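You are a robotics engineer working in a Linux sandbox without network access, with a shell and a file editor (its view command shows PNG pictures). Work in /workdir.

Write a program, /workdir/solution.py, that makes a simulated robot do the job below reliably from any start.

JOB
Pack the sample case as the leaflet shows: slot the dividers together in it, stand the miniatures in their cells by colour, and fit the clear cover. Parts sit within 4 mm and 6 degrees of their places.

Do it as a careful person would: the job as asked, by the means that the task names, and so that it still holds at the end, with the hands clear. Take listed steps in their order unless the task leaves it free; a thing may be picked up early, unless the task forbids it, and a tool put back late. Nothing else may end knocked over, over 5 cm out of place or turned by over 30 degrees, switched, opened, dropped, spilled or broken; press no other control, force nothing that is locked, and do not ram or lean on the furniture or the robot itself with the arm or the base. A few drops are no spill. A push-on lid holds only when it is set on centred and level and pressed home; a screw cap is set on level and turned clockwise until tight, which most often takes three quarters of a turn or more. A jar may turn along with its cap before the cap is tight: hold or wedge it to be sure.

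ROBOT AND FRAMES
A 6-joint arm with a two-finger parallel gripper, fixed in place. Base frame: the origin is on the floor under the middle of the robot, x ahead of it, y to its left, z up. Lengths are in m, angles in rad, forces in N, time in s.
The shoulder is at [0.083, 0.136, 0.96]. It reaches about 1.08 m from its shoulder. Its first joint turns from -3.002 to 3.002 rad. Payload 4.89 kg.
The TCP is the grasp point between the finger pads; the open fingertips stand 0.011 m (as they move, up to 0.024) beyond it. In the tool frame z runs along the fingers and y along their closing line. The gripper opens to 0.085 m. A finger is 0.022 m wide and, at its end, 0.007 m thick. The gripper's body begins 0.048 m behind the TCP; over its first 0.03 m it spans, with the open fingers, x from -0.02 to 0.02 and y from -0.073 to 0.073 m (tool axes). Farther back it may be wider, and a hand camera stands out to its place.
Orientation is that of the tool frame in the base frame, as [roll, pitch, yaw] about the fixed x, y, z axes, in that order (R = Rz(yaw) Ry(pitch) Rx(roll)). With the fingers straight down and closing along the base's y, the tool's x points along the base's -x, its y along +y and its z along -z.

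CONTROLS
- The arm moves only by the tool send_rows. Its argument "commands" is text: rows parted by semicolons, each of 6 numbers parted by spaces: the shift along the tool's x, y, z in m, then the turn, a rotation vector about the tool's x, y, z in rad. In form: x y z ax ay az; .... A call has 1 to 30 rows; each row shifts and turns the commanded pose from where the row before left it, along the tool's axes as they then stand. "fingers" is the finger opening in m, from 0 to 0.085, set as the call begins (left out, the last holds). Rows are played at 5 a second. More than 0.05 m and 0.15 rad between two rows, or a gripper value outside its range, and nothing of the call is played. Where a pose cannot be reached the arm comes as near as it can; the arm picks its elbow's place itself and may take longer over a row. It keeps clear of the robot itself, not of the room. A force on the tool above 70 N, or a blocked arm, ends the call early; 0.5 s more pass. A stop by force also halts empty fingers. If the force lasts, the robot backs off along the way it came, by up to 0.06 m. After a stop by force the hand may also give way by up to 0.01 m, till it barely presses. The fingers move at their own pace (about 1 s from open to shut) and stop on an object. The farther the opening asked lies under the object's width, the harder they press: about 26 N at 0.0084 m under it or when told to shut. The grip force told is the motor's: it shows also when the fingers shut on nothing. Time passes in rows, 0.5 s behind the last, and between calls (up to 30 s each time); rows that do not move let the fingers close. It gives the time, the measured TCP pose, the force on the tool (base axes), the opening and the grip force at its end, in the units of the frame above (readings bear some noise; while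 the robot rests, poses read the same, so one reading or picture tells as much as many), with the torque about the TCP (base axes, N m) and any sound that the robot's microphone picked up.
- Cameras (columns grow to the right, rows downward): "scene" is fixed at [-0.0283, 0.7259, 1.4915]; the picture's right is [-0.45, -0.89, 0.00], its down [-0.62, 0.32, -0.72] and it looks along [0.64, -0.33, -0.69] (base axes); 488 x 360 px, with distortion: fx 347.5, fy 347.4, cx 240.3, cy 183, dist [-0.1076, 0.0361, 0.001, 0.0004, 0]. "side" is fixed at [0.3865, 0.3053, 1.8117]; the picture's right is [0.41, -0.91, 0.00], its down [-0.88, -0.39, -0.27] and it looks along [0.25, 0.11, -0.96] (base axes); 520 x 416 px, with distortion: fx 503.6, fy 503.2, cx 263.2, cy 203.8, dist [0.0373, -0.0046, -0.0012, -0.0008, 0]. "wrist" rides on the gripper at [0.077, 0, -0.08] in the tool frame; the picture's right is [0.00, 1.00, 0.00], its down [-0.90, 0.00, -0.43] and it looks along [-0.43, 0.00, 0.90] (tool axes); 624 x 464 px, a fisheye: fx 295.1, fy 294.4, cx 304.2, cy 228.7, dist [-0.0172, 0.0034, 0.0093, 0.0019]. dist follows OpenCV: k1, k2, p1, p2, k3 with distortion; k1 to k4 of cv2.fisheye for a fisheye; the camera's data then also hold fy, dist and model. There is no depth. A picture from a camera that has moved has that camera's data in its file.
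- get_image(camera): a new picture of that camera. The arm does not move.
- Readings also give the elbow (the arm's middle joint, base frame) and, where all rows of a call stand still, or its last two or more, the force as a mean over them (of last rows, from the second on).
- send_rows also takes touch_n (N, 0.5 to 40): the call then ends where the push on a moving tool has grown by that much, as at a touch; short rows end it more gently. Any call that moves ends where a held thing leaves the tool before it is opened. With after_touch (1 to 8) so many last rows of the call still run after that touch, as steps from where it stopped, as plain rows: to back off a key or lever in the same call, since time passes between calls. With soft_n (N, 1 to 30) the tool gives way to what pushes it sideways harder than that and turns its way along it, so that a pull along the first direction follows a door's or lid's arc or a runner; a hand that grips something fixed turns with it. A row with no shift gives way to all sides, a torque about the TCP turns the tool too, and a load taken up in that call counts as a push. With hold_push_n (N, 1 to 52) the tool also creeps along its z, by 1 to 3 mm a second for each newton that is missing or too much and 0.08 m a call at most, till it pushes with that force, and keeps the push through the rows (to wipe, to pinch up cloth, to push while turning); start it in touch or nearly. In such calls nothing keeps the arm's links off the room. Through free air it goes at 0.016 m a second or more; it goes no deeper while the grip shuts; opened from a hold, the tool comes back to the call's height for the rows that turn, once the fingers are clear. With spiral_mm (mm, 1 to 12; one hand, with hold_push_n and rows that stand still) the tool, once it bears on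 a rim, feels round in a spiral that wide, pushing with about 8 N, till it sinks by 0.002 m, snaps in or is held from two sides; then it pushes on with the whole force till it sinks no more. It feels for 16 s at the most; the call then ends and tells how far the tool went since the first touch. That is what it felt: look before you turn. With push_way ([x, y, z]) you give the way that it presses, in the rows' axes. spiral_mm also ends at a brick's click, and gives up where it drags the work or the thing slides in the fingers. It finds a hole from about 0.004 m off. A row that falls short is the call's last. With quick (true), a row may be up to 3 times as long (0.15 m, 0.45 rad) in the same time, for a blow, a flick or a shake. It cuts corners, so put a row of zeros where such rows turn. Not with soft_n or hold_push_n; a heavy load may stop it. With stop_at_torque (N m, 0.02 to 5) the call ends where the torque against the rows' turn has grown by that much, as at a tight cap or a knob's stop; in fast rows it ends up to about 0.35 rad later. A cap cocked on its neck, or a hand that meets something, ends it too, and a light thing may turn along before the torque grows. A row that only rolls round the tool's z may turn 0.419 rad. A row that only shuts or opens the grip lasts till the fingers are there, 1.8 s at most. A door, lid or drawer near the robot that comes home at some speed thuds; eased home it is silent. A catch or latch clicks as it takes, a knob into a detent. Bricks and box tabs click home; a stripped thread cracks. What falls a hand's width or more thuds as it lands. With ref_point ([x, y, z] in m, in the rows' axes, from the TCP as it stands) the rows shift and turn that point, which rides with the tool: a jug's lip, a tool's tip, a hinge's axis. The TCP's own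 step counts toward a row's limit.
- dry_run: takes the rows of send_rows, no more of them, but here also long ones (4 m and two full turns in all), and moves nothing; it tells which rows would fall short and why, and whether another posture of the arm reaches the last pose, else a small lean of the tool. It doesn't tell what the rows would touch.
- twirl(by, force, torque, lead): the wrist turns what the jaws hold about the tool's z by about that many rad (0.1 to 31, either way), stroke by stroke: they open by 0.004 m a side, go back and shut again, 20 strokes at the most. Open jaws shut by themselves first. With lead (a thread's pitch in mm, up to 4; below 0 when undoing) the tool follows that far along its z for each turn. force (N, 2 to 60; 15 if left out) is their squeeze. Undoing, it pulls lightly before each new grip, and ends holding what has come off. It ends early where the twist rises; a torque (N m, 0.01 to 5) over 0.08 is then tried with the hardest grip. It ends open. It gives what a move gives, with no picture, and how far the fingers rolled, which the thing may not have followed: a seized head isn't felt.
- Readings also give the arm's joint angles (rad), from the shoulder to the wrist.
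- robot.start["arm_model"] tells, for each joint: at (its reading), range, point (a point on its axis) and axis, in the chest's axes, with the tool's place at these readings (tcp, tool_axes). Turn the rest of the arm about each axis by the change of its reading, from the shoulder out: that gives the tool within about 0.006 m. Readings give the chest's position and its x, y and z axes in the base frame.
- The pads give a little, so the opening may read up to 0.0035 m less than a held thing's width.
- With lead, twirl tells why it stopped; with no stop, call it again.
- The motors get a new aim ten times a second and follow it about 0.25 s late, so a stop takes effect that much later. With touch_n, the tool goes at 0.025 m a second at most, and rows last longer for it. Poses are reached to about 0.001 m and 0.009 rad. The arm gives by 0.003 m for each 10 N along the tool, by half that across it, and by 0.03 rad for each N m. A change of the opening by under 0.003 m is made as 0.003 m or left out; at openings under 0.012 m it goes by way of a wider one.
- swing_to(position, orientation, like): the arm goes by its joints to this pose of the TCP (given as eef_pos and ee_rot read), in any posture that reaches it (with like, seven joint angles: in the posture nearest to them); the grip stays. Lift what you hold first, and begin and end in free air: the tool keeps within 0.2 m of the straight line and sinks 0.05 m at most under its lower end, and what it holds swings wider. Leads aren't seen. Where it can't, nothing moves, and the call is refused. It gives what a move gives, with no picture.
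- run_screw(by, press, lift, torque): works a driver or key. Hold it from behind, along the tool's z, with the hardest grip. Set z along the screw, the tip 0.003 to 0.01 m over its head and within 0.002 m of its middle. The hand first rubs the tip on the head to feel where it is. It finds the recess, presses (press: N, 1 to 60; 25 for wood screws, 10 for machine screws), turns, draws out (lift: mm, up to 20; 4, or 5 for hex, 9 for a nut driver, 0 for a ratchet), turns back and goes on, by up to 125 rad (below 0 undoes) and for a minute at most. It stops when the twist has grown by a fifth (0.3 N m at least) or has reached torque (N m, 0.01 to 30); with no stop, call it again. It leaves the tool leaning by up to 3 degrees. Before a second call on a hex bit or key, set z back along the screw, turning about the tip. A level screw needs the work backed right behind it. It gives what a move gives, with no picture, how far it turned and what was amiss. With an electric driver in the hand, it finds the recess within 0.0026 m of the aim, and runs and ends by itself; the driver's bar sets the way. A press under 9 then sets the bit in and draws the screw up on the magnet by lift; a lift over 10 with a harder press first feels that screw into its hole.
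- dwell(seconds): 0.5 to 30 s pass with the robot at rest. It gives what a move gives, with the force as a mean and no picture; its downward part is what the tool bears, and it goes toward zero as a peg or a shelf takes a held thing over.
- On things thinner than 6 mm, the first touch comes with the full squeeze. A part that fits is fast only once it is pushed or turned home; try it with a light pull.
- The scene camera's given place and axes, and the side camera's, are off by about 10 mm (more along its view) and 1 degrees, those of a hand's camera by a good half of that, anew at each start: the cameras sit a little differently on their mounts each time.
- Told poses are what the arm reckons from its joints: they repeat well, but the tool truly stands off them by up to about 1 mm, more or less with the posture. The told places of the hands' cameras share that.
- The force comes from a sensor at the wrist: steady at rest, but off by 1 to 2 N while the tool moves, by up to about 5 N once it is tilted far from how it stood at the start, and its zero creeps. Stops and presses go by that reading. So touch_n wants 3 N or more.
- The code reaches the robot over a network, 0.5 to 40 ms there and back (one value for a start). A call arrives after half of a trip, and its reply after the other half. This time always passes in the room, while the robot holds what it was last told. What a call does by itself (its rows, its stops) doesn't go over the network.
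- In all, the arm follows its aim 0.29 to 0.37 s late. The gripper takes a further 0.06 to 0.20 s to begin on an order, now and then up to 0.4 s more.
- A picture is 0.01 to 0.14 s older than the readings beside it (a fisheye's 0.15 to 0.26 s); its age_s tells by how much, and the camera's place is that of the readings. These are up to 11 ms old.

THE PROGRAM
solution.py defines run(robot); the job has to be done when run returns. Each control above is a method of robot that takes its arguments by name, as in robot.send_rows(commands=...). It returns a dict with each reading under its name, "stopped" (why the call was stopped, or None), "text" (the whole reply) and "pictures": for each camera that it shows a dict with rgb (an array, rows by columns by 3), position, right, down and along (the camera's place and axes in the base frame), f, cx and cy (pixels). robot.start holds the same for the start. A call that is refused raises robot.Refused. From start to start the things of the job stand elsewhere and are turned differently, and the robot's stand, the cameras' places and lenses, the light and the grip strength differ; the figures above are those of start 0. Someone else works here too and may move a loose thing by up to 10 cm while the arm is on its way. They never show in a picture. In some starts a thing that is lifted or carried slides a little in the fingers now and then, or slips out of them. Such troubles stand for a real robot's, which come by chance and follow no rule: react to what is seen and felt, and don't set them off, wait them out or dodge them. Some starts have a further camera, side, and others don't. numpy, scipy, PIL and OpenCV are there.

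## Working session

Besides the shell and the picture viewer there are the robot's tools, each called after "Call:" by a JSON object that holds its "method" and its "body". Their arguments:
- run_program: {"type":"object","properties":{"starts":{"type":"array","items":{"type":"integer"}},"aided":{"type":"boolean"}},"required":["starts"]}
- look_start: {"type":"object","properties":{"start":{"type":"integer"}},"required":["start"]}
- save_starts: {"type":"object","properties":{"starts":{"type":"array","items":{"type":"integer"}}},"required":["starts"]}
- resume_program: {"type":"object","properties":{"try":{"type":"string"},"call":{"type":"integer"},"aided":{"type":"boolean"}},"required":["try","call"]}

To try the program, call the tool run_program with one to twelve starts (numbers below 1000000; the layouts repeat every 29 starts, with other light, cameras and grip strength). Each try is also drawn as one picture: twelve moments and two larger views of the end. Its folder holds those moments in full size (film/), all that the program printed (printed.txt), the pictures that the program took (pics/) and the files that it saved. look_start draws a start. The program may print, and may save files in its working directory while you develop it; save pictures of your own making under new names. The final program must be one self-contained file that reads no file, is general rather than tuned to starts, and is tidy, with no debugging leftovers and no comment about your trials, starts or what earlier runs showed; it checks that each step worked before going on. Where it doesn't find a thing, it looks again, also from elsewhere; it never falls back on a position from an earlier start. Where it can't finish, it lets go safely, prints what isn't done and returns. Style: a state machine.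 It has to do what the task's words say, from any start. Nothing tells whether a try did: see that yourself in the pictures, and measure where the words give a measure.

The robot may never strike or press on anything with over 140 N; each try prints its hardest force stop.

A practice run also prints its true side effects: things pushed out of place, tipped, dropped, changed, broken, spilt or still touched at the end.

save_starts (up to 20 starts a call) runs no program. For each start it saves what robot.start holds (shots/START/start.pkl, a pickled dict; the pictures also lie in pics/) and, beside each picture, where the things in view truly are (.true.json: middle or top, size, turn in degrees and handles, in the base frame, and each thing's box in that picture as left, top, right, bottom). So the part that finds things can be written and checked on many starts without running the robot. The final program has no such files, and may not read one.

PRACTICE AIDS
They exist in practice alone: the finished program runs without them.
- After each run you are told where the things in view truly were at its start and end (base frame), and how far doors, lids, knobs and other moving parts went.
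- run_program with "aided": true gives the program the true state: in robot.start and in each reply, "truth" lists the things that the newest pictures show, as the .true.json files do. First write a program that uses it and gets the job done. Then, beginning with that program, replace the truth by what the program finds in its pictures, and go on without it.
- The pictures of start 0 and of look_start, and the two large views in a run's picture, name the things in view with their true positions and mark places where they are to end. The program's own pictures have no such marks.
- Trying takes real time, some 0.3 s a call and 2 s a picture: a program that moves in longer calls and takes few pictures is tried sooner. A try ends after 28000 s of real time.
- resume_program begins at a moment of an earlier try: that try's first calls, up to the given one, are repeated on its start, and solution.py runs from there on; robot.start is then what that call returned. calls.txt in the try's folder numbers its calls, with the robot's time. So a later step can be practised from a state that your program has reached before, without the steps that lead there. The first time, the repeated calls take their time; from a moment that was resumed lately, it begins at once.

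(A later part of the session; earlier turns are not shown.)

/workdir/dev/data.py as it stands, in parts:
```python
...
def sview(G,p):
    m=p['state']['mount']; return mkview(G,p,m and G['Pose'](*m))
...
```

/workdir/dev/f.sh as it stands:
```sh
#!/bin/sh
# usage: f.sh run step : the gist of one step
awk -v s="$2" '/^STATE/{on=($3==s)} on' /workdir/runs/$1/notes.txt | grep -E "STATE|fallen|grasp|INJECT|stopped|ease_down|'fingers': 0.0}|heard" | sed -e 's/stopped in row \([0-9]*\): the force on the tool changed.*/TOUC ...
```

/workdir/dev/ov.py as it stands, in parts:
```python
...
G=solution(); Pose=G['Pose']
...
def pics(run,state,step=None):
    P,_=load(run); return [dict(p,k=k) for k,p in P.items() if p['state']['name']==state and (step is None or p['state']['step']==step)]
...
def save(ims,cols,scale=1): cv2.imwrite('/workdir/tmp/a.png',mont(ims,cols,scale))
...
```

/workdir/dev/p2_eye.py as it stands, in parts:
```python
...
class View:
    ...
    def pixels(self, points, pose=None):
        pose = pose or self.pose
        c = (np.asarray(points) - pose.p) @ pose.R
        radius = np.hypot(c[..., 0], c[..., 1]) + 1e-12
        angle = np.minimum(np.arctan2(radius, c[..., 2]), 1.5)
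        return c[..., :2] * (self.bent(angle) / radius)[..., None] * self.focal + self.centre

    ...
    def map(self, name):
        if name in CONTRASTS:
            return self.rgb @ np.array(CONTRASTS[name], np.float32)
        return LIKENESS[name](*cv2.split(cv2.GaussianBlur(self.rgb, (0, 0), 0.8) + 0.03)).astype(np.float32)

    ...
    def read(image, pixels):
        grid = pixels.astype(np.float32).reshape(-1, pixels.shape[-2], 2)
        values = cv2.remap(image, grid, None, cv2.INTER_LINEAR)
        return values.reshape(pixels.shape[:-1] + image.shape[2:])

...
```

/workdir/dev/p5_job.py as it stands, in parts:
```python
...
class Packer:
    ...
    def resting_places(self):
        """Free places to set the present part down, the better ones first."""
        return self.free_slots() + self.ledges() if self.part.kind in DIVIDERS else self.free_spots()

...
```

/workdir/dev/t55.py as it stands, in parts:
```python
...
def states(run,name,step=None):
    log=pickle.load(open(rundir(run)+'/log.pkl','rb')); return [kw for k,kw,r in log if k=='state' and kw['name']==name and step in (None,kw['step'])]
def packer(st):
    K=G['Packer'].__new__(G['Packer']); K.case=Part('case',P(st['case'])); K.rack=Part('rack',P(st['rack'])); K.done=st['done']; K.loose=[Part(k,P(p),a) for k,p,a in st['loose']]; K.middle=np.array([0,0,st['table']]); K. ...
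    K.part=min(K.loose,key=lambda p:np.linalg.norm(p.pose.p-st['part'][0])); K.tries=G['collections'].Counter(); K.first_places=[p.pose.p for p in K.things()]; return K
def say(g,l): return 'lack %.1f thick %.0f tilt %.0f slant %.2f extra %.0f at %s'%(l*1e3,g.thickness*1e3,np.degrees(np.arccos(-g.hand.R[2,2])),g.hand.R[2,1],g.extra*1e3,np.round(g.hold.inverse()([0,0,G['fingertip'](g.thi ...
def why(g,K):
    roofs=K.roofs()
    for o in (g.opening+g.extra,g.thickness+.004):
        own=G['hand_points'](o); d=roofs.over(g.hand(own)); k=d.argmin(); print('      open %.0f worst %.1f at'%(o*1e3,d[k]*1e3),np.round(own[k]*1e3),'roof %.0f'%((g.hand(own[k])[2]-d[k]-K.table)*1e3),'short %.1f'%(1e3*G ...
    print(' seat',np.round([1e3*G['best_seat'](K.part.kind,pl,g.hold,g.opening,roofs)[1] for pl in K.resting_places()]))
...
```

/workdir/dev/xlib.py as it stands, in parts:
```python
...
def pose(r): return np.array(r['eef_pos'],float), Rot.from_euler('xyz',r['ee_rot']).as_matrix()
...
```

Call:
{"method": "run_program", "body": {"starts": [3,7,12,17,23,27], "aided": true}}

```text
start 3: the program ran to its end; ended at 1806 s after 916 calls; force stops 0; side effects: case cover broken; picture: runs/027_start3/film.png
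truly, at the start (base frame, m): sample case middle [0.671, 0.369, 0.767], turned 12.0 degrees; long divider middle [0.94, 0.304, 0.768], turned -45.0 degrees; long divider middle [0.962, 0.326, 0.768], turned -45.0 degrees; short divider middle [0.877, 0.241, 0.768], turned -45.0 degrees; short divider middle [0.898, 0.262, 0.768], turned -45.0 degrees; short divider middle [0.919, 0.283, 0.768], turned -45.0 degrees; red miniature middle [0.452, 0.69, 0.789], turned -93.0 degrees; red miniature middle [0.308, 0.573, 0.789], turned -44.0 degrees; red miniature middle [0.623, 0.55, 0.789], turned -11.0 degrees; blue miniature middle [0.324, 0.642, 0.789], turned 40.0 degrees; blue miniature middle [0.374, 0.498, 0.789], turned -39.0 degrees; blue miniature middle [0.528, 0.615, 0.789], turned 10.0 degrees; green miniature middle [0.499, 0.75, 0.789], turned 42.0 degrees; green miniature middle [0.641, 0.627, 0.789], turned -33.0 degrees; green miniature middle [0.543, 0.522, 0.789], turned -61.0 degrees; white miniature middle [0.394, 0.73, 0.789], turned -49.0 degrees
truly, at the end (base frame, m): sample case middle [0.671, 0.37, 0.767], turned 13.0 degrees; long divider middle [0.677, 0.349, 0.77], turned 12.0 degrees; long divider middle [0.666, 0.391, 0.77], turned -168.0 degrees; short divider middle [0.672, 0.37, 0.77], turned 103.0 degrees; short divider middle [0.629, 0.361, 0.77], turned 105.0 degrees; short divider middle [0.714, 0.38, 0.77], turned 102.0 degrees; red miniature middle [0.606, 0.355, 0.797], turned -129.0 degrees; red miniature middle [0.598, 0.399, 0.797], turned -83.0 degrees; red miniature middle [0.617, 0.314, 0.797], turned -42.0 degrees; blue miniature middle [0.641, 0.409, 0.797], turned 0.0 degrees; blue miniature middle [0.65,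 0.365, 0.797], turned -120.0 degrees; blue miniature middle [0.66, 0.325, 0.797], turned -31.0 degrees; green miniature middle [0.684, 0.419, 0.797], turned 10.0 degrees; green miniature middle [0.694, 0.376, 0.797], turned -149.0 degrees; green miniature middle [0.703, 0.332, 0.797], turned 173.0 degrees; white miniature middle [0.727, 0.428, 0.797], turned -88.0 degrees
drops {9: 0.66, 11: 0.25, 12: 0.37, 15: 0.43, 16: 0.22, 17: 0.33}
Cannot finish: too many tries to find everything
Not in place: cover
MB 700 calls 916 pics 276 real 1430 repeats {'carry0': 2, 'carry1': 2, 'carry2': 2, 'carry3': 2, 'carry4': 2, 'approach9': 3, 'take9': 3, 'carry9': 3, 'inspect9': 2, 'choose9': 4, 'stand_in9': 2, 'check_miniature9': 2, 'approach11': 2, 'take11': 4, 'carry11': 2, 'choose11': 4, 'size_up_miniature11': 2, 'plan_rescue11': 2, 'set_aside11': 2, 'approach12': 2, 'take12': 7, 'carry12': 2, 'choose12': 7, 'size_up_miniature12': 5, 'plan_rescue12': 5, 'set_aside12': 5, 'approach15': 3, 'choose15': 3, 'take15': 2, 'carry15': 2, 'approach16': 2, 'take16': 2, 'carry16': 2, 'choose16': 2, 'approach17': 2, 'take17': 2, 'carry17': 2, 'recover17': 2, 'choose17': 12, 'size_up_cover17': 11, 'survey17': 10, 'take_stock17': 9, 'inspect17': 9}

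start 7: the program ran to its end; ended at 1172 s after 605 calls; force stops 0; side effects: none; picture: runs/027_start7/film.png
truly, at the start (base frame, m): sample case middle [0.69, 0.529, 0.767], turned 110.0 degrees; long divider middle [0.907, 0.408, 0.768], turned -45.0 degrees; long divider middle [0.926, 0.431, 0.768], turned -45.0 degrees; short divider middle [0.841, 0.346, 0.768], turned -45.0 degrees; short divider middle [0.863, 0.368, 0.768], turned -45.0 degrees; short divider middle [0.884, 0.389, 0.768], turned -45.0 degrees; red miniature middle [0.526, 0.706, 0.789], turned -13.0 degrees; red miniature middle [0.298, 0.67, 0.789], turned 6.0 degrees; red miniature middle [0.463, 0.655, 0.789], turned -115.0 degrees; blue miniature middle [0.226, 0.723, 0.789], turned -80.0 degrees; blue miniature middle [0.419, 0.594, 0.789], turned 78.0 degrees; blue miniature middle [0.536, 0.787, 0.789], turned -25.0 degrees; green miniature middle [0.327, 0.836, 0.789], turned -2.0 degrees; green miniature middle [0.593, 0.739, 0.789], turned 68.0 degrees; green miniature middle [0.491, 0.436, 0.789], turned -164.0 degrees; white miniature middle [0.442, 0.836, 0.789], turned -13.0 degrees
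truly, at the end (base frame, m): sample case middle [0.691, 0.529, 0.767], turned 111.0 degrees; long divider middle [0.67, 0.521, 0.77], turned 111.0 degrees; long divider middle [0.712, 0.537, 0.77], turned 111.0 degrees; short divider middle [0.707, 0.488, 0.77], turned 21.0 degrees; short divider middle [0.691, 0.529, 0.77], turned 21.0 degrees; short divider middle [0.675, 0.57, 0.77], turned 21.0 degrees; red miniature middle [0.627, 0.575, 0.797], turned -33.0 degrees; red miniature middle [0.71, 0.607, 0.797], turned -22.0 degrees; red miniature middle [0.668, 0.591, 0.797], turned 133.0 degrees; blue miniature middle [0.725, 0.565, 0.797], turned 152.0 degrees; blue miniature middle [0.643, 0.534, 0.797], turned 56.0 degrees; blue miniature middle [0.683, 0.549, 0.797], turned -48.0 degrees; green miniature middle [0.742, 0.525, 0.797], turned -38.0 degrees; green miniature middle [0.699, 0.509, 0.797], turned 42.0 degrees; green miniature middle [0.659, 0.493, 0.797], turned -173.0 degrees; white miniature middle [0.755, 0.484, 0.797], turned -58.0 degrees
drops {6: 0.16, 7: 0.19, 10: 0.18, 12: 0.19, 15: 0.45, 17: 0.23}
The case is packed and covered.
MB 453 calls 605 pics 140 real 905 repeats {'carry0': 2, 'carry1': 2, 'carry2': 2, 'carry3': 2, 'carry4': 2, 'approach6': 2, 'take6': 4, 'carry6': 2, 'choose6': 4, 'size_up_miniature6': 2, 'plan_rescue6': 2, 'set_aside6': 2, 'approach7': 2, 'take7': 2, 'carry7': 2, 'choose7': 2, 'approach10': 2, 'take10': 3, 'carry10': 2, 'choose10': 3, 'approach12': 2, 'take12': 2, 'carry12': 2, 'choose12': 2, 'approach15': 3, 'choose15': 3, 'take15': 2, 'carry15': 2, 'approach17': 3, 'take17': 3, 'carry17': 3, 'recover17': 2, 'choose17': 5, 'size_up_cover17': 2}

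start 12: the program ran to its end; ended at 943 s after 489 calls; force stops 0; side effects: none; picture: runs/027_start12/film.png
truly, at the start (base frame, m): sample case middle [0.472, 0.448, 0.767], turned -38.0 degrees; long divider middle [0.799, 0.304, 0.768], turned -45.0 degrees; long divider middle [0.82, 0.325, 0.768], turned -45.0 degrees; short divider middle [0.735, 0.24, 0.768], turned -45.0 degrees; short divider middle [0.757, 0.262, 0.768], turned -45.0 degrees; short divider middle [0.781, 0.279, 0.768], turned -45.0 degrees; red miniature middle [0.312, 0.651, 0.789], turned 97.0 degrees; red miniature middle [0.209, 0.649, 0.789], turned -44.0 degrees; red miniature middle [0.371, 0.605, 0.789], turned -146.0 degrees; blue miniature middle [0.18, 0.578, 0.789], turned -52.0 degrees; blue miniature middle [0.206, 0.518, 0.789], turned -45.0 degrees; blue miniature middle [0.36, 0.722, 0.789], turned -54.0 degrees; green miniature middle [0.264, 0.744, 0.789], turned 167.0 degrees; green miniature middle [0.419, 0.66, 0.789], turned -97.0 degrees; green miniature middle [0.332, 0.362, 0.789], turned 167.0 degrees; white miniature middle [0.439, 0.867, 0.789], turned -173.0 degrees
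truly, at the end (base frame, m): sample case middle [0.473, 0.449, 0.767], turned -37.0 degrees; long divider middle [0.459, 0.431, 0.77], turned -37.0 degrees; long divider middle [0.486, 0.466, 0.77], turned -37.0 degrees; short divider middle [0.473, 0.449, 0.77], turned 53.0 degrees; short divider middle [0.438, 0.475, 0.77], turned 53.0 degrees; short divider middle [0.507, 0.422, 0.77], turned 52.0 degrees; red miniature middle [0.354, 0.558, 0.758], turned -32.0 degrees; red miniature middle [0.209, 0.649, 0.789], turned -44.0 degrees; red miniature middle [0.393, 0.455, 0.797], turned -171.0 degrees; blue miniature middle [0.18, 0.578, 0.789], turned -52.0 degrees; blue miniature middle [0.206, 0.518, 0.789], turned -45.0 degrees; blue miniature middle [0.36, 0.722, 0.789], turned -54.0 degrees; green miniature middle [0.264, 0.744, 0.789], turned 167.0 degrees; green miniature middle [0.419, 0.66, 0.789], turned -97.0 degrees; green miniature middle [0.332, 0.362, 0.789], turned 167.0 degrees; white miniature middle [0.439, 0.867, 0.789], turned -173.0 degrees
drops {6: 0.42, 9: 0.89, 10: 0.33, 12: 0.35, 16: 0.16, 17: 0.26}
Cannot finish: too many tries to pick up what has fallen
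Not in place: red miniature, red miniature, blue miniature, blue miniature, blue miniature, green miniature, green miniature, green miniature, white miniature, white miniature, white miniature, cover
MB 354 calls 489 pics 91 real 664 repeats {'carry0': 2, 'carry1': 2, 'carry2': 2, 'carry3': 2, 'carry4': 2, 'take6': 17, 'choose6': 17, 'size_up_miniature6': 17, 'plan_rescue6': 16, 'set_aside6': 16}

start 17: the program ran to its end; ended at 2051 s after 964 calls; force stops 0; side effects: miniature blue was dropped, not set down; miniature white was dropped, not set down; miniature blue was dropped, not set down; miniature red was dropped, not set down; picture: runs/027_start17/film.png
truly, at the start (base frame, m): sample case middle [0.666, 0.573, 0.767], turned -131.0 degrees; long divider middle [0.87, 0.446, 0.768], turned -45.0 degrees; long divider middle [0.891, 0.467, 0.768], turned -45.0 degrees; short divider middle [0.806, 0.382, 0.768], turned -45.0 degrees; short divider middle [0.827, 0.403, 0.768], turned -45.0 degrees; short divider middle [0.848, 0.425, 0.768], turned -45.0 degrees; red miniature middle [0.427, 0.752, 0.789], turned -93.0 degrees; red miniature middle [0.298, 0.86, 0.789], turned -46.0 degrees; red miniature middle [0.496, 0.715, 0.789], turned -58.0 degrees; blue miniature middle [0.2, 0.753, 0.789], turned -124.0 degrees; blue miniature middle [0.294, 0.633, 0.789], turned -66.0 degrees; blue miniature middle [0.517, 0.869, 0.789], turned -56.0 degrees; green miniature middle [0.303, 0.776, 0.789], turned -36.0 degrees; green miniature middle [0.529, 0.615, 0.789], turned -95.0 degrees; green miniature middle [0.46, 0.456, 0.789], turned -2.0 degrees; white miniature middle [0.474, 0.92, 0.789], turned 38.0 degrees
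truly, at the end (base frame, m): sample case middle [0.668, 0.572, 0.767], turned -130.0 degrees; long divider middle [0.651, 0.587, 0.77], turned 50.0 degrees; long divider middle [0.685, 0.558, 0.77], turned 50.0 degrees; short divider middle [0.64, 0.539, 0.77], turned -40.0 degrees; short divider middle [0.668, 0.573, 0.77], turned -40.0 degrees; short divider middle [0.697, 0.606, 0.77], turned -40.0 degrees; red miniature middle [0.711, 0.622, 0.797], turned 53.0 degrees; red miniature middle [0.744, 0.595, 0.797], turned -85.0 degrees; red miniature middle [0.676, 0.651, 0.797], turned -82.0 degrees; blue miniature middle [0.648, 0.617, 0.797], turned -178.0 degrees; blue miniature middle [0.249, 0.693, 0.789], turned -54.0 degrees; blue miniature middle [0.428, 0.752, 0.789], turned -115.0 degrees; green miniature middle [0.46, 0.457, 0.789], turned -80.0 degrees; green miniature middle [0.546, 0.419, 0.789], turned -126.0 degrees; green miniature middle [0.299, 0.815, 0.789], turned -22.0 degrees; white miniature middle [0.481, 0.601, 0.789], turned -144.0 degrees
drops {6: 0.37, 8: 0.59, 10: 0.35, 14: 0.29, 16: 0.95, 17: 0.45}
Cannot finish: too many tries to put the blue miniature in
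Not in place: blue miniature, blue miniature, green miniature, green miniature, green miniature, white miniature, white miniature, cover
MB 635 calls 964 pics 242 real 1779 repeats {'carry0': 2, 'carry1': 2, 'carry2': 2, 'carry3': 2, 'carry4': 2, 'approach6': 3, 'take6': 9, 'carry6': 3, 'inspect6': 3, 'choose6': 9, 'size_up_miniature6': 6, 'plan_rescue6': 6, 'set_aside6': 6, 'stand_in6': 2, 'check_miniature6': 2, 'approach8': 3, 'take8': 7, 'carry8': 3, 'inspect8': 3, 'choose8': 7, 'size_up_miniature8': 4, 'plan_rescue8': 4, 'set_aside8': 4, 'stand_in8': 2, 'check_miniature8': 2, 'approach9': 6, 'take9': 8, 'carry9': 16, 'stand_in9': 12, 'choose9': 10, 'approach10': 2, 'take10': 2, 'carry10': 2, 'choose10': 2, 'take11': 2, 'choose11': 2, 'approach14': 2, 'take14': 2, 'carry14': 2, 'choose14': 2, 'size_up_miniature9': 5, 'plan_rescue9': 3, 'set_aside9': 5, 'survey9': 3, 'take_stock9': 3, 'inspect9': 5}

start 23: the program ran to its end; ended at 1358 s after 704 calls; force stops 0; side effects: miniature white was dropped, not set down; miniature white was dropped, not set down; miniature blue was dropped, not set down; miniature red was dropped, not set down; picture: runs/027_start23/film.png
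truly, at the start (base frame, m): sample case middle [0.632, 0.396, 0.767], turned -38.0 degrees; long divider middle [0.87, 0.304, 0.768], turned -45.0 degrees; long divider middle [0.891, 0.326, 0.768], turned -45.0 degrees; short divider middle [0.806, 0.241, 0.768], turned -45.0 degrees; short divider middle [0.827, 0.262, 0.768], turned -45.0 degrees; short divider middle [0.848, 0.283, 0.768], turned -45.0 degrees; red miniature middle [0.439, 0.657, 0.789], turned 176.0 degrees; red miniature middle [0.244, 0.639, 0.789], turned 46.0 degrees; red miniature middle [0.521, 0.548, 0.789], turned -60.0 degrees; blue miniature middle [0.167, 0.639, 0.789], turned 45.0 degrees; blue miniature middle [0.242, 0.539, 0.789], turned 0.0 degrees; blue miniature middle [0.511, 0.706, 0.789], turned -49.0 degrees; green miniature middle [0.293, 0.695, 0.789], turned 60.0 degrees; green miniature middle [0.547, 0.619, 0.789], turned 39.0 degrees; green miniature middle [0.45, 0.428, 0.789], turned 97.0 degrees; white miniature middle [0.496, 0.83, 0.789], turned -45.0 degrees
truly, at the end (base frame, m): sample case middle [0.634, 0.398, 0.767], turned -37.0 degrees; long divider middle [0.62, 0.38, 0.77], turned -37.0 degrees; long divider middle [0.647, 0.415, 0.77], turned -37.0 degrees; short divider middle [0.634, 0.398, 0.77], turned 53.0 degrees; short divider middle [0.599, 0.425, 0.77], turned 53.0 degrees; short divider middle [0.668, 0.371, 0.77], turned 52.0 degrees; red miniature middle [0.582, 0.439, 0.797], turned 139.0 degrees; red miniature middle [0.609, 0.473, 0.797], turned -54.0 degrees; red miniature middle [0.556, 0.403, 0.797], turned -88.0 degrees; blue miniature middle [0.644, 0.448, 0.797], turned -12.0 degrees; blue miniature middle [0.617,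 0.412, 0.797], turned -153.0 degrees; blue miniature middle [0.591, 0.376, 0.797], turned -78.0 degrees; green miniature middle [0.68, 0.421, 0.797], turned 11.0 degrees; green miniature middle [0.652, 0.386, 0.797], turned 10.0 degrees; green miniature middle [0.627, 0.349, 0.797], turned 72.0 degrees; white miniature middle [0.517, 0.882, 0.758], turned -25.0 degrees
drops {7: 0.26, 8: 0.2, 9: 0.32, 15: 0.59, 16: 0.27, 17: 0.26}
Cannot finish: too many tries to find everything
Not in place: white miniature, cover
MB 559 calls 704 pics 209 real 1105 repeats {'carry0': 2, 'carry1': 2, 'carry2': 2, 'carry3': 2, 'carry4': 2, 'approach7': 2, 'take7': 3, 'carry7': 2, 'choose7': 3, 'approach8': 2, 'take8': 2, 'carry8': 2, 'choose8': 2, 'approach9': 2, 'take9': 3, 'carry9': 2, 'choose9': 3, 'approach15': 2, 'take15': 3, 'carry15': 2, 'choose15': 3, 'approach16': 4, 'survey16': 10, 'take_stock16': 9, 'inspect16': 9, 'choose16': 12}

start 27: the program ran to its end; ended at 1442 s after 746 calls; force stops 0; side effects: miniature red was dropped, not set down; miniature blue was dropped, not set down; miniature red was dropped, not set down; case cover was dropped, not set down; miniature white was dropped, not set down; picture: runs/027_start27/film.png
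truly, at the start (base frame, m): sample case middle [0.682, 0.494, 0.767], turned -175.0 degrees; long divider middle [0.94, 0.304, 0.768], turned -45.0 degrees; long divider middle [0.962, 0.326, 0.768], turned -45.0 degrees; short divider middle [0.877, 0.241, 0.768], turned -45.0 degrees; short divider middle [0.898, 0.262, 0.768], turned -45.0 degrees; short divider middle [0.919, 0.283, 0.768], turned -45.0 degrees; red miniature middle [0.44, 0.679, 0.789], turned -64.0 degrees; red miniature middle [0.304, 0.658, 0.789], turned -139.0 degrees; red miniature middle [0.5, 0.638, 0.789], turned 60.0 degrees; blue miniature middle [0.38, 0.54, 0.789], turned -153.0 degrees; blue miniature middle [0.304, 0.557, 0.789], turned -85.0 degrees; blue miniature middle [0.522, 0.572, 0.789], turned -62.0 degrees; green miniature middle [0.352, 0.716, 0.789], turned 7.0 degrees; green miniature middle [0.579, 0.652, 0.789], turned -107.0 degrees; green miniature middle [0.506, 0.418, 0.789], turned -64.0 degrees; white miniature middle [0.588, 0.817, 0.789], turned 157.0 degrees
truly, at the end (base frame, m): sample case middle [0.682, 0.494, 0.767], turned -174.0 degrees; long divider middle [0.685, 0.472, 0.77], turned 6.0 degrees; long divider middle [0.68, 0.516, 0.77], turned 6.0 degrees; short divider middle [0.638, 0.49, 0.77], turned 96.0 degrees; short divider middle [0.682, 0.494, 0.77], turned 96.0 degrees; short divider middle [0.726, 0.499, 0.77], turned 96.0 degrees; red miniature middle [0.617, 0.487, 0.797], turned -99.0 degrees; red miniature middle [0.611, 0.532, 0.797], turned -173.0 degrees; red miniature middle [0.621, 0.443, 0.797], turned 33.0 degrees; blue miniature middle [0.661, 0.493, 0.797], turned -25.0 degrees; blue miniature middle [0.656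, 0.537, 0.797], turned -115.0 degrees; blue miniature middle [0.665, 0.448, 0.797], turned 138.0 degrees; green miniature middle [0.699, 0.541, 0.797], turned -25.0 degrees; green miniature middle [0.705, 0.498, 0.797], turned -137.0 degrees; green miniature middle [0.709, 0.454, 0.797], turned -85.0 degrees; white miniature middle [0.747, 0.502, 0.797], turned 137.0 degrees
drops {5: 0.97, 6: 0.44, 8: 0.2, 9: 0.38, 14: 0.35, 17: 0.35}
The case is packed and covered.
MB 533 calls 746 pics 184 real 1118 repeats {'carry0': 2, 'carry1': 2, 'carry2': 4, 'carry3': 2, 'carry4': 2, 'approach6': 2, 'take6': 4, 'carry6': 2, 'choose6': 5, 'size_up_miniature6': 3, 'plan_rescue6': 2, 'set_aside6': 2, 'approach8': 2, 'take8': 4, 'carry8': 2, 'choose8': 6, 'size_up_miniature8': 4, 'plan_rescue8': 2, 'set_aside8': 2, 'approach9': 2, 'take9': 4, 'carry9': 2, 'choose9': 5, 'size_up_miniature9': 3, 'plan_rescue9': 2, 'set_aside9': 2, 'approach14': 2, 'take14': 2, 'carry14': 2, 'choose14': 2, 'approach16': 3, 'choose16': 6, 'survey16': 2, 'take_stock16': 2, 'inspect16': 2, 'take16': 2, 'approach17': 3, 'take17': 5, 'carry17': 3, 'recover17': 2, 'choose17': 5, 'size_up_cover17': 2, 'plan_rescue17': 2, 'set_aside17': 2}
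```

```bash
cd /workdir/dev; ./f.sh 027_start12 6 | head -24; echo ======; ./f.sh 027_start23 16 | head -24; echo =====; ./f.sh 027_start3 17 | head -16
```

```text
@approach @take  #207 t356 1 {'fingers': 0.0} [312. 649.8 845.3] F [0.31 0.28 0.29] w18.6 
@carry  INJECT drop at row 5 of 12
 #210 t361 3 {'fingers': 0.05} [398.7 521.3 970.3] F [-0.8 0.1 0.2] w49.8 heard: thud
 #211 t362 1 {'fingers': 0.0} [398.6 521.4 970.3] F [-0.85 0.3 0.27] w0.0 
@recover @survey @take_stock  fallen red 0.56 cap [335. 699. 764.] mid [342. 665. 759.] tilt 91
@inspect @choose @size_up_miniature  fallen red 0.70 cap [339. 698. 764.] mid [343. 664. 757.] tilt 89
@plan_rescue  grasp lack 0.0 thick 34 tilt 15 phi 90 slant 0.26 extra 0 at [-7. -0. 52.]
@take  #241 t435 1 {'fingers': 0.0} [338.2 666.5 772.6] F [ 0.83 -0.38 1.4 ] w36.5 
@set_aside  #246 t447 6 t6.0 [352.5 555.9 772.7] F [0.1 0.4 0.2] w36.5 TOUCH r6
 ease_down -> -0.2 mm
@choose @size_up_miniature  fallen red 0.75 cap [338. 527. 764.] mid [357. 561. 757.] tilt 82
@plan_rescue  grasp lack 0.0 thick 34 tilt 8 phi 90 slant 0.00 extra 0 at [-7. -0. 52.]
@take  #257 t473 1 {'fingers': 0.0} [356.2 560.2 772.9] F [-0.18 -0.45 0.71] w36.5 
@set_aside  #262 t482 6 t6.0 [351.4 554.6 774. ] F [-0.1 -0.2 0.9] w36.5 TOUCH r6
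 ease_down -> 1.1 mm
@choose @size_up_miniature  fallen red 0.78 cap [332. 524. 764.] mid [351. 557. 756.] tilt 81
@plan_rescue  grasp lack 0.0 thick 34 tilt 9 phi 90 slant 0.00 extra 0 at [-7. -0. 52.]
@take  #273 t506 1 {'fingers': 0.0} [351.4 557.3 772.2] F [ 0.71 -0.27 0.49] w36.5 
@set_aside  #278 t514 5 t6.0 [352.6 555.7 773.6] F [ 0.8 -0.2 0.8] w36.5 TOUCH r5
 ease_down -> 0.3 mm
@choose @size_up_miniature  fallen red 0.78 cap [332. 524. 757.] mid [350. 559. 756.] tilt 81
 fallen white 0.22 cap [461. 455. 785.] mid [447. 420. 816.] tilt 131
@plan_rescue  grasp lack 0.0 thick 34 tilt 9 phi 90 slant 0.00 extra 0 at [-7. -0. 52.]
@take  #289 t538 1 {'fingers': 0.0} [350.1 559.3 771.7] F [ 0.72 0.08 -0.43] w36.5 
======
@approach @take  #513 t960 1 {'fingers': 0.0} [494.4 827.6 846.3] F [0.12 0.24 0.26] w18.9 
@carry  INJECT drop at row 3 of 18
 #516 t964 3 {'fingers': 0.05} [484.4 722.4 971. ] F [0.9 0.7 0.2] w50.4 heard: thud
 #517 t965 1 {'fingers': 0.0} [484.4 722.5 970.9] F [0.67 0.48 0.04] w0.0 
@recover @survey @take_stock @inspect @choose @survey @take_stock @inspect @choose @approach @choose @survey @take_stock @inspect @choose @survey @take_stock @inspect @choose @survey @take_stock @inspect @choose @survey @take_stock @inspect @choose @approach @choose @survey @take_stock @inspect @choose @survey @take_stock @inspect @choose @approach @choose @survey @take_stock @inspect @choose @survey =====
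@approach @take  #655 t1266 1 {'fingers': 0.0} [804.8 116. 839.9] F [0.23 1.72 1.04] w16.0 
@carry  INJECT drop at row 4 of 14
 #658 t1270 3 {'fingers': 0.05} [747.2 225.4 964.2] F [0.8 1.3 0.4] w50.4 heard: thud
 #659 t1272 1 {'fingers': 0.0} [747.3 225.4 964.3] F [0.39 1.76 0.37] w0.0 
@recover @choose @size_up_cover  fallen cover (array([801., 123., 741.]), 'tilt 0', np.False_)
@choose @approach @take  #670 t1297 1 {'fingers': 0.0} [800.9 122.8 839.6] F [0.35 1.71 1.08] w16.0 
@carry  INJECT drop at row 9 of 14
 #674 t1304 1 {'fingers': 0.0} [672. 370.4 963.6] F [0.43 1.54 0.48] w0.0 heard: crash
@recover @choose @size_up_cover  fallen cover None
@survey @take_stock @inspect @choose @size_up_cover  fallen cover None
@survey @take_stock @inspect @choose @size_up_cover  fallen cover None
@survey @take_stock @inspect @choose @size_up_cover  fallen cover None
@survey @take_stock @inspect @choose @size_up_cover  fallen cover None
@survey @take_stock @inspect @choose @size_up_cover  fallen cover None
@survey @take_stock @inspect @choose @size_up_cover  fallen cover None
@survey @take_stock @inspect @choose @size_up_cover  fallen cover None
```

```bash
cd /workdir/dev; ./f.sh 027_start17 9 | cut -c1-130| head -60
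```

```text
@approach @take  #355 t668 1 {'fingers': 0.0} [294.6 631.8 845. ] F [-0.05 0.1 0.32] w18.7 
@carry @stand_in  #361 t681 5 t6.0 [681.7 588.3 853.1] F [-0.2 0. 0.1] w18.7 TOUCH r5
 ease_down -> 0.1 mm
@check_miniature @choose @size_up_miniature  fallen green 0.55 cap [614. 591. 841.] mid [616. 590. 802.] tilt 2
 fallen red 0.54 cap [689. 588. 841.] mid [717. 571. 867.] tilt 128
 fallen white 0.59 cap [677. 609. 834.] mid [651. 580. 846.] tilt 106
 fallen green 0.53 cap [656. 555. 834.] mid [657. 553. 792.] tilt 0
@plan_rescue  grasp lack 0.0 thick 32 tilt 16 phi 90 slant -0.00 extra 0 at [ 2. 0. 28.]
@take  #566 t1106 1 {'fingers': 0.0} [640.2 570.5 873. ] F [-2.5 0.5 2.59] w26.8 
@choose @size_up_miniature  fallen green 0.54 cap [615. 586. 841.] mid [614. 589. 804.] tilt 5
 fallen green 0.59 cap [657. 550. 841.] mid [658. 549. 799.] tilt 2
 fallen blue 0.55 cap [687. 589. 848.] mid [687. 585. 803.] tilt 7
 fallen white 0.62 cap [678. 610. 834.] mid [654. 579. 846.] tilt 107
 fallen white 0.34 cap [625. 522. 760.] mid [623. 542. 794.] tilt 169
@choose @approach @take  #579 t1133 1 {'fingers': 0.0} [689.7 589.5 854. ] F [-0.92 -0.14 1.07] w19.2 
@carry @stand_in  #584 t1141 23 t6.0 [684.5 589.9 934.7] F [0. 0. 0.6] w18.7 TOUCH r10
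 ease_down -> 80.7 mm
@carry @stand_in  #589 t1148 23 t6.0 [682.4 589.2 936.5] F [-0.4 -0.6 0.8] w18.7 TOUCH r10
 ease_down -> 82.5 mm
@carry @stand_in  #594 t1154 23 t6.0 [682.5 589.2 935.9] F [-0.2 -0.3 -0.2] w18.7 TOUCH r10
 ease_down -> 81.9 mm
@carry @set_aside  #601 t1166 5 t6.0 [248.8 693.7 845.1] F [-1.1 -0.1 1.2] w18.7 TOUCH r5
 ease_down -> -0.9 mm
@survey @take_stock  fallen green 0.60 cap [650. 551. 841.] mid [651. 552. 800.] tilt 4
 fallen green 0.60 cap [611. 587. 834.] mid [620. 583. 800.] tilt 19
@inspect  fallen blue 0.56 cap [647. 623. 841.] mid [645. 627. 802.] tilt 10
 fallen green 0.65 cap [608. 590. 841.] mid [613. 588. 800.] tilt 8
 fallen green 0.59 cap [650. 554. 834.] mid [651. 549. 795.] tilt 3
 fallen white 0.42 cap [682. 589. 760.] mid [675. 589. 803.] tilt 137
@choose @approach @take  #685 t1398 1 {'fingers': 0.0} [411.2 732.3 844.8] F [-0.81 0.07 1.35] w18.7 
@carry @stand_in  #690 t1407 23 t6.0 [683.6 588.7 934.3] F [0.1 0.3 0.3] w18.7 TOUCH r10
 ease_down -> 81.5 mm
@carry @stand_in  #695 t1414 23 t6.0 [682.2 587.8 918.3] F [ 1.8 -0.3 1.9] w18.7 TOUCH r13
 ease_down -> 65.5 mm
@carry @stand_in  #700 t1421 23 t6.0 [681.9 588.9 925.8] F [-0.9 -0.1 1.7] w18.7 TOUCH r11
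 ease_down -> 73.0 mm
@carry @stand_in  #705 t1427 23 t6.0 [681.5 588.5 925.5] F [-0.6 0. 1.5] w18.7 TOUCH r11
 ease_down -> 72.7 mm
@carry @set_aside  #712 t1439 5 t6.0 [415.5 737.2 845.8] F [-0.7 0.1 1.8] w18.7 TOUCH r5
 ease_down -> 1.0 mm
@survey @take_stock @inspect  fallen white 0.49 cap [681. 588. 760.] mid [681. 586. 790.] tilt 154
 fallen white 0.34 cap [619. 583. 760.] mid [640. 584. 791.] tilt 155
@choose @size_up_miniature  fallen white 0.40 cap [681. 588. 760.] mid [679. 587. 791.] tilt 153
 fallen white 0.32 cap [619. 583. 760.] mid [641. 586. 791.] tilt 155
@choose @approach @take  #746 t1514 1 {'fingers': 0.0} [427.5 750. 846.1] F [-0.34 0.16 1.12] w18.7 
@carry @stand_in  #751 t1523 23 t6.0 [682.7 588.5 919.3] F [0.3 0.6 0.5] w18.7 TOUCH r13
 ease_down -> 65.2 mm
@carry @stand_in  #756 t1530 23 t6.0 [681.7 589.2 928.8] F [-1.1 -0.2 1.7] w18.7 TOUCH r11
 ease_down -> 74.7 mm
@carry @stand_in  #761 t1536 23 t6.0 [681.8 588.5 928.4] F [-0.5 -0.1 1.7] w18.7 TOUCH r11
 ease_down -> 74.3 mm
@carry @stand_in  #766 t1543 23 t6.0 [682. 588.7 928.6] F [-0.6 -0.1 1.5] w18.7 TOUCH r11
 ease_down -> 74.5 mm
@carry @set_aside  #773 t1554 5 t6.0 [415.1 736.4 846.8] F [-0.7 0.5 1.2] w18.7 TOUCH r5
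 ease_down -> 0.7 mm
@survey @take_stock @inspect  fallen white 0.44 cap [681. 588. 760.] mid [679. 586. 791.] tilt 152
@choose @size_up_miniature  fallen white 0.44 cap [681. 588. 760.] mid [679. 586. 791.] tilt 151
 fallen white 0.33 cap [619. 583. 760.] mid [641. 587. 792.] tilt 155
@plan_rescue  grasp lack 38.3 thick 31 tilt 42 phi 115 slant -0.24 extra 0 at [-2. -0. 13.]
 grasp lack 0.0 thick 31 tilt 42 phi 115 slant -0.24 extra 0 at [-2. -0. 13.]
```

```bash
cd /workdir/dev; cat > t60.py <<'E'
from t55 import *
run=sys.argv[1]; st=states(run,'plan_rescue',int(sys.argv[2]))[int(sys.argv[3])]; K=packer(st)
S=states(run,'choose')[0]; K.first_places=[S['case'][0]]+[p[0] for k,p,a in S['loose'] if k not in('long','short')]
roofs=K.roofs(); pl=K.resting_places(); print([np.round(p.p*1e3) for p in pl[:3]],np.round(K.part.pose.p*1e3),np.round(K.part.pose.R[:,2],2))
rows=[]
for c,g in G['grasps'](K.part):
    phi=np.degrees(np.arccos(-g.hold.R[2,2]))
    if phi<62:
        l=max(G['shortfall'](g.hand,o,roofs,.04) for o in (g.opening,g.thickness+.004))
        if l<0.1: rows.append((l,phi,g))
for l,phi,g in sorted(rows,key=lambda r:r[0])[:5]: print('phi %.0f'%phi,say(g,l),np.round(G['posture'](g.hand),2)); why(g,K)
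E
python3 t60.py 027_start12 6 1
cat > t61.py <<'E'
from t55 import *
P=pics('027_start23','survey',16); true=np.array([.517,.882,.758]); ims=[]
for p in P[:14]:
    v=sview(G,p); c=v.pixels(true).astype(int)
    if v.read(v.clear,v.pixels(true[None]))[0]>0.5:
        x,y=np.clip(c-60,0,[624-120,464-120]); ims.append(cv2.resize(np.hstack([bgr(p)[y:y+120,x:x+120],np.dstack([v.map('gold')[y:y+120,x:x+120]*255]*3).astype(np.uint8)]),None,fx=1.6,fy=1.6))
save(ims[:9],3)
first=[sview(G,dict(p,state=P[0]['state'])) for p in pics('027_start23','survey')[:7]]
for g in (0,7,14):
    V=[sview(G,p) for p in P[g:g+7]]
    print([(np.round(c*1e3),G['is_new'](first,c)) for c in G['find_caps'](V,np.array([.5,.8,.74]),0.2)])
E
python3 t61.py
```

```text
[array([353., 557., 740.]), array([276., 598., 740.]), array([482., 266., 740.])] [380. 603. 750.] [-0.47 -0.87  0.13]
phi 50 lack 42.5 thick 18 tilt 32 slant 0.00 extra 0 at [-5. -0. 90.] [ 0.35  0.79 -0.24]
      open 31 worst -41.5 at [  0.  46. -22.] roof 98 short 42.5      open 22 worst -31.4 at [ 14.  42. -21.] roof 80 short 32.4 seat [ 0.  0.  0. 44. 77. 21.]
phi 35 lack 44.5 thick 18 tilt 47 slant 0.00 extra 0 at [-4. -0. 88.] [ 0.32  0.75 -0.22]
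      open 31 worst -43.5 at [ -7.  46. -22.] roof 98 short 44.5      open 22 worst -42.2 at [ 40.  13. -75.] roof 98 short 43.2 seat [  0.   0.   0.  52.  80. 142.]
phi 50 lack 50.6 thick 34 tilt 32 slant 0.00 extra 0 at [ 1.  0. 51.] [0.39 0.81 2.92]
      open 51 worst -33.2 at [-20. -66. -48.] roof 98 short 50.6      open 38 worst -33.2 at [-20. -66. -48.] roof 98 short 50.6 seat [ 0.  2.  0. 59. 53.  5.]
phi 35 lack 50.6 thick 18 tilt 49 slant 0.26 extra 0 at [-4. -0. 88.] [ 0.32  0.66 -0.09]
      open 31 worst -49.6 at [-13. -73. -48.] roof 106 short 50.6      open 22 worst -49.6 at [-13. -73. -48.] roof 106 short 50.6 seat [  0.   0.   0.  52.  80. 142.]
phi 50 lack 50.7 thick 34 tilt 35 slant 0.26 extra 0 at [ 1.  0. 51.] [0.4  0.92 2.84]
      open 51 worst -49.7 at [-20. -59. -48.] roof 98 short 50.7      open 38 worst -49.7 at [-20. -59. -48.] roof 98 short 50.7 seat [ 0.  2.  0. 59. 53.  5.]
[]
[]
[]
```

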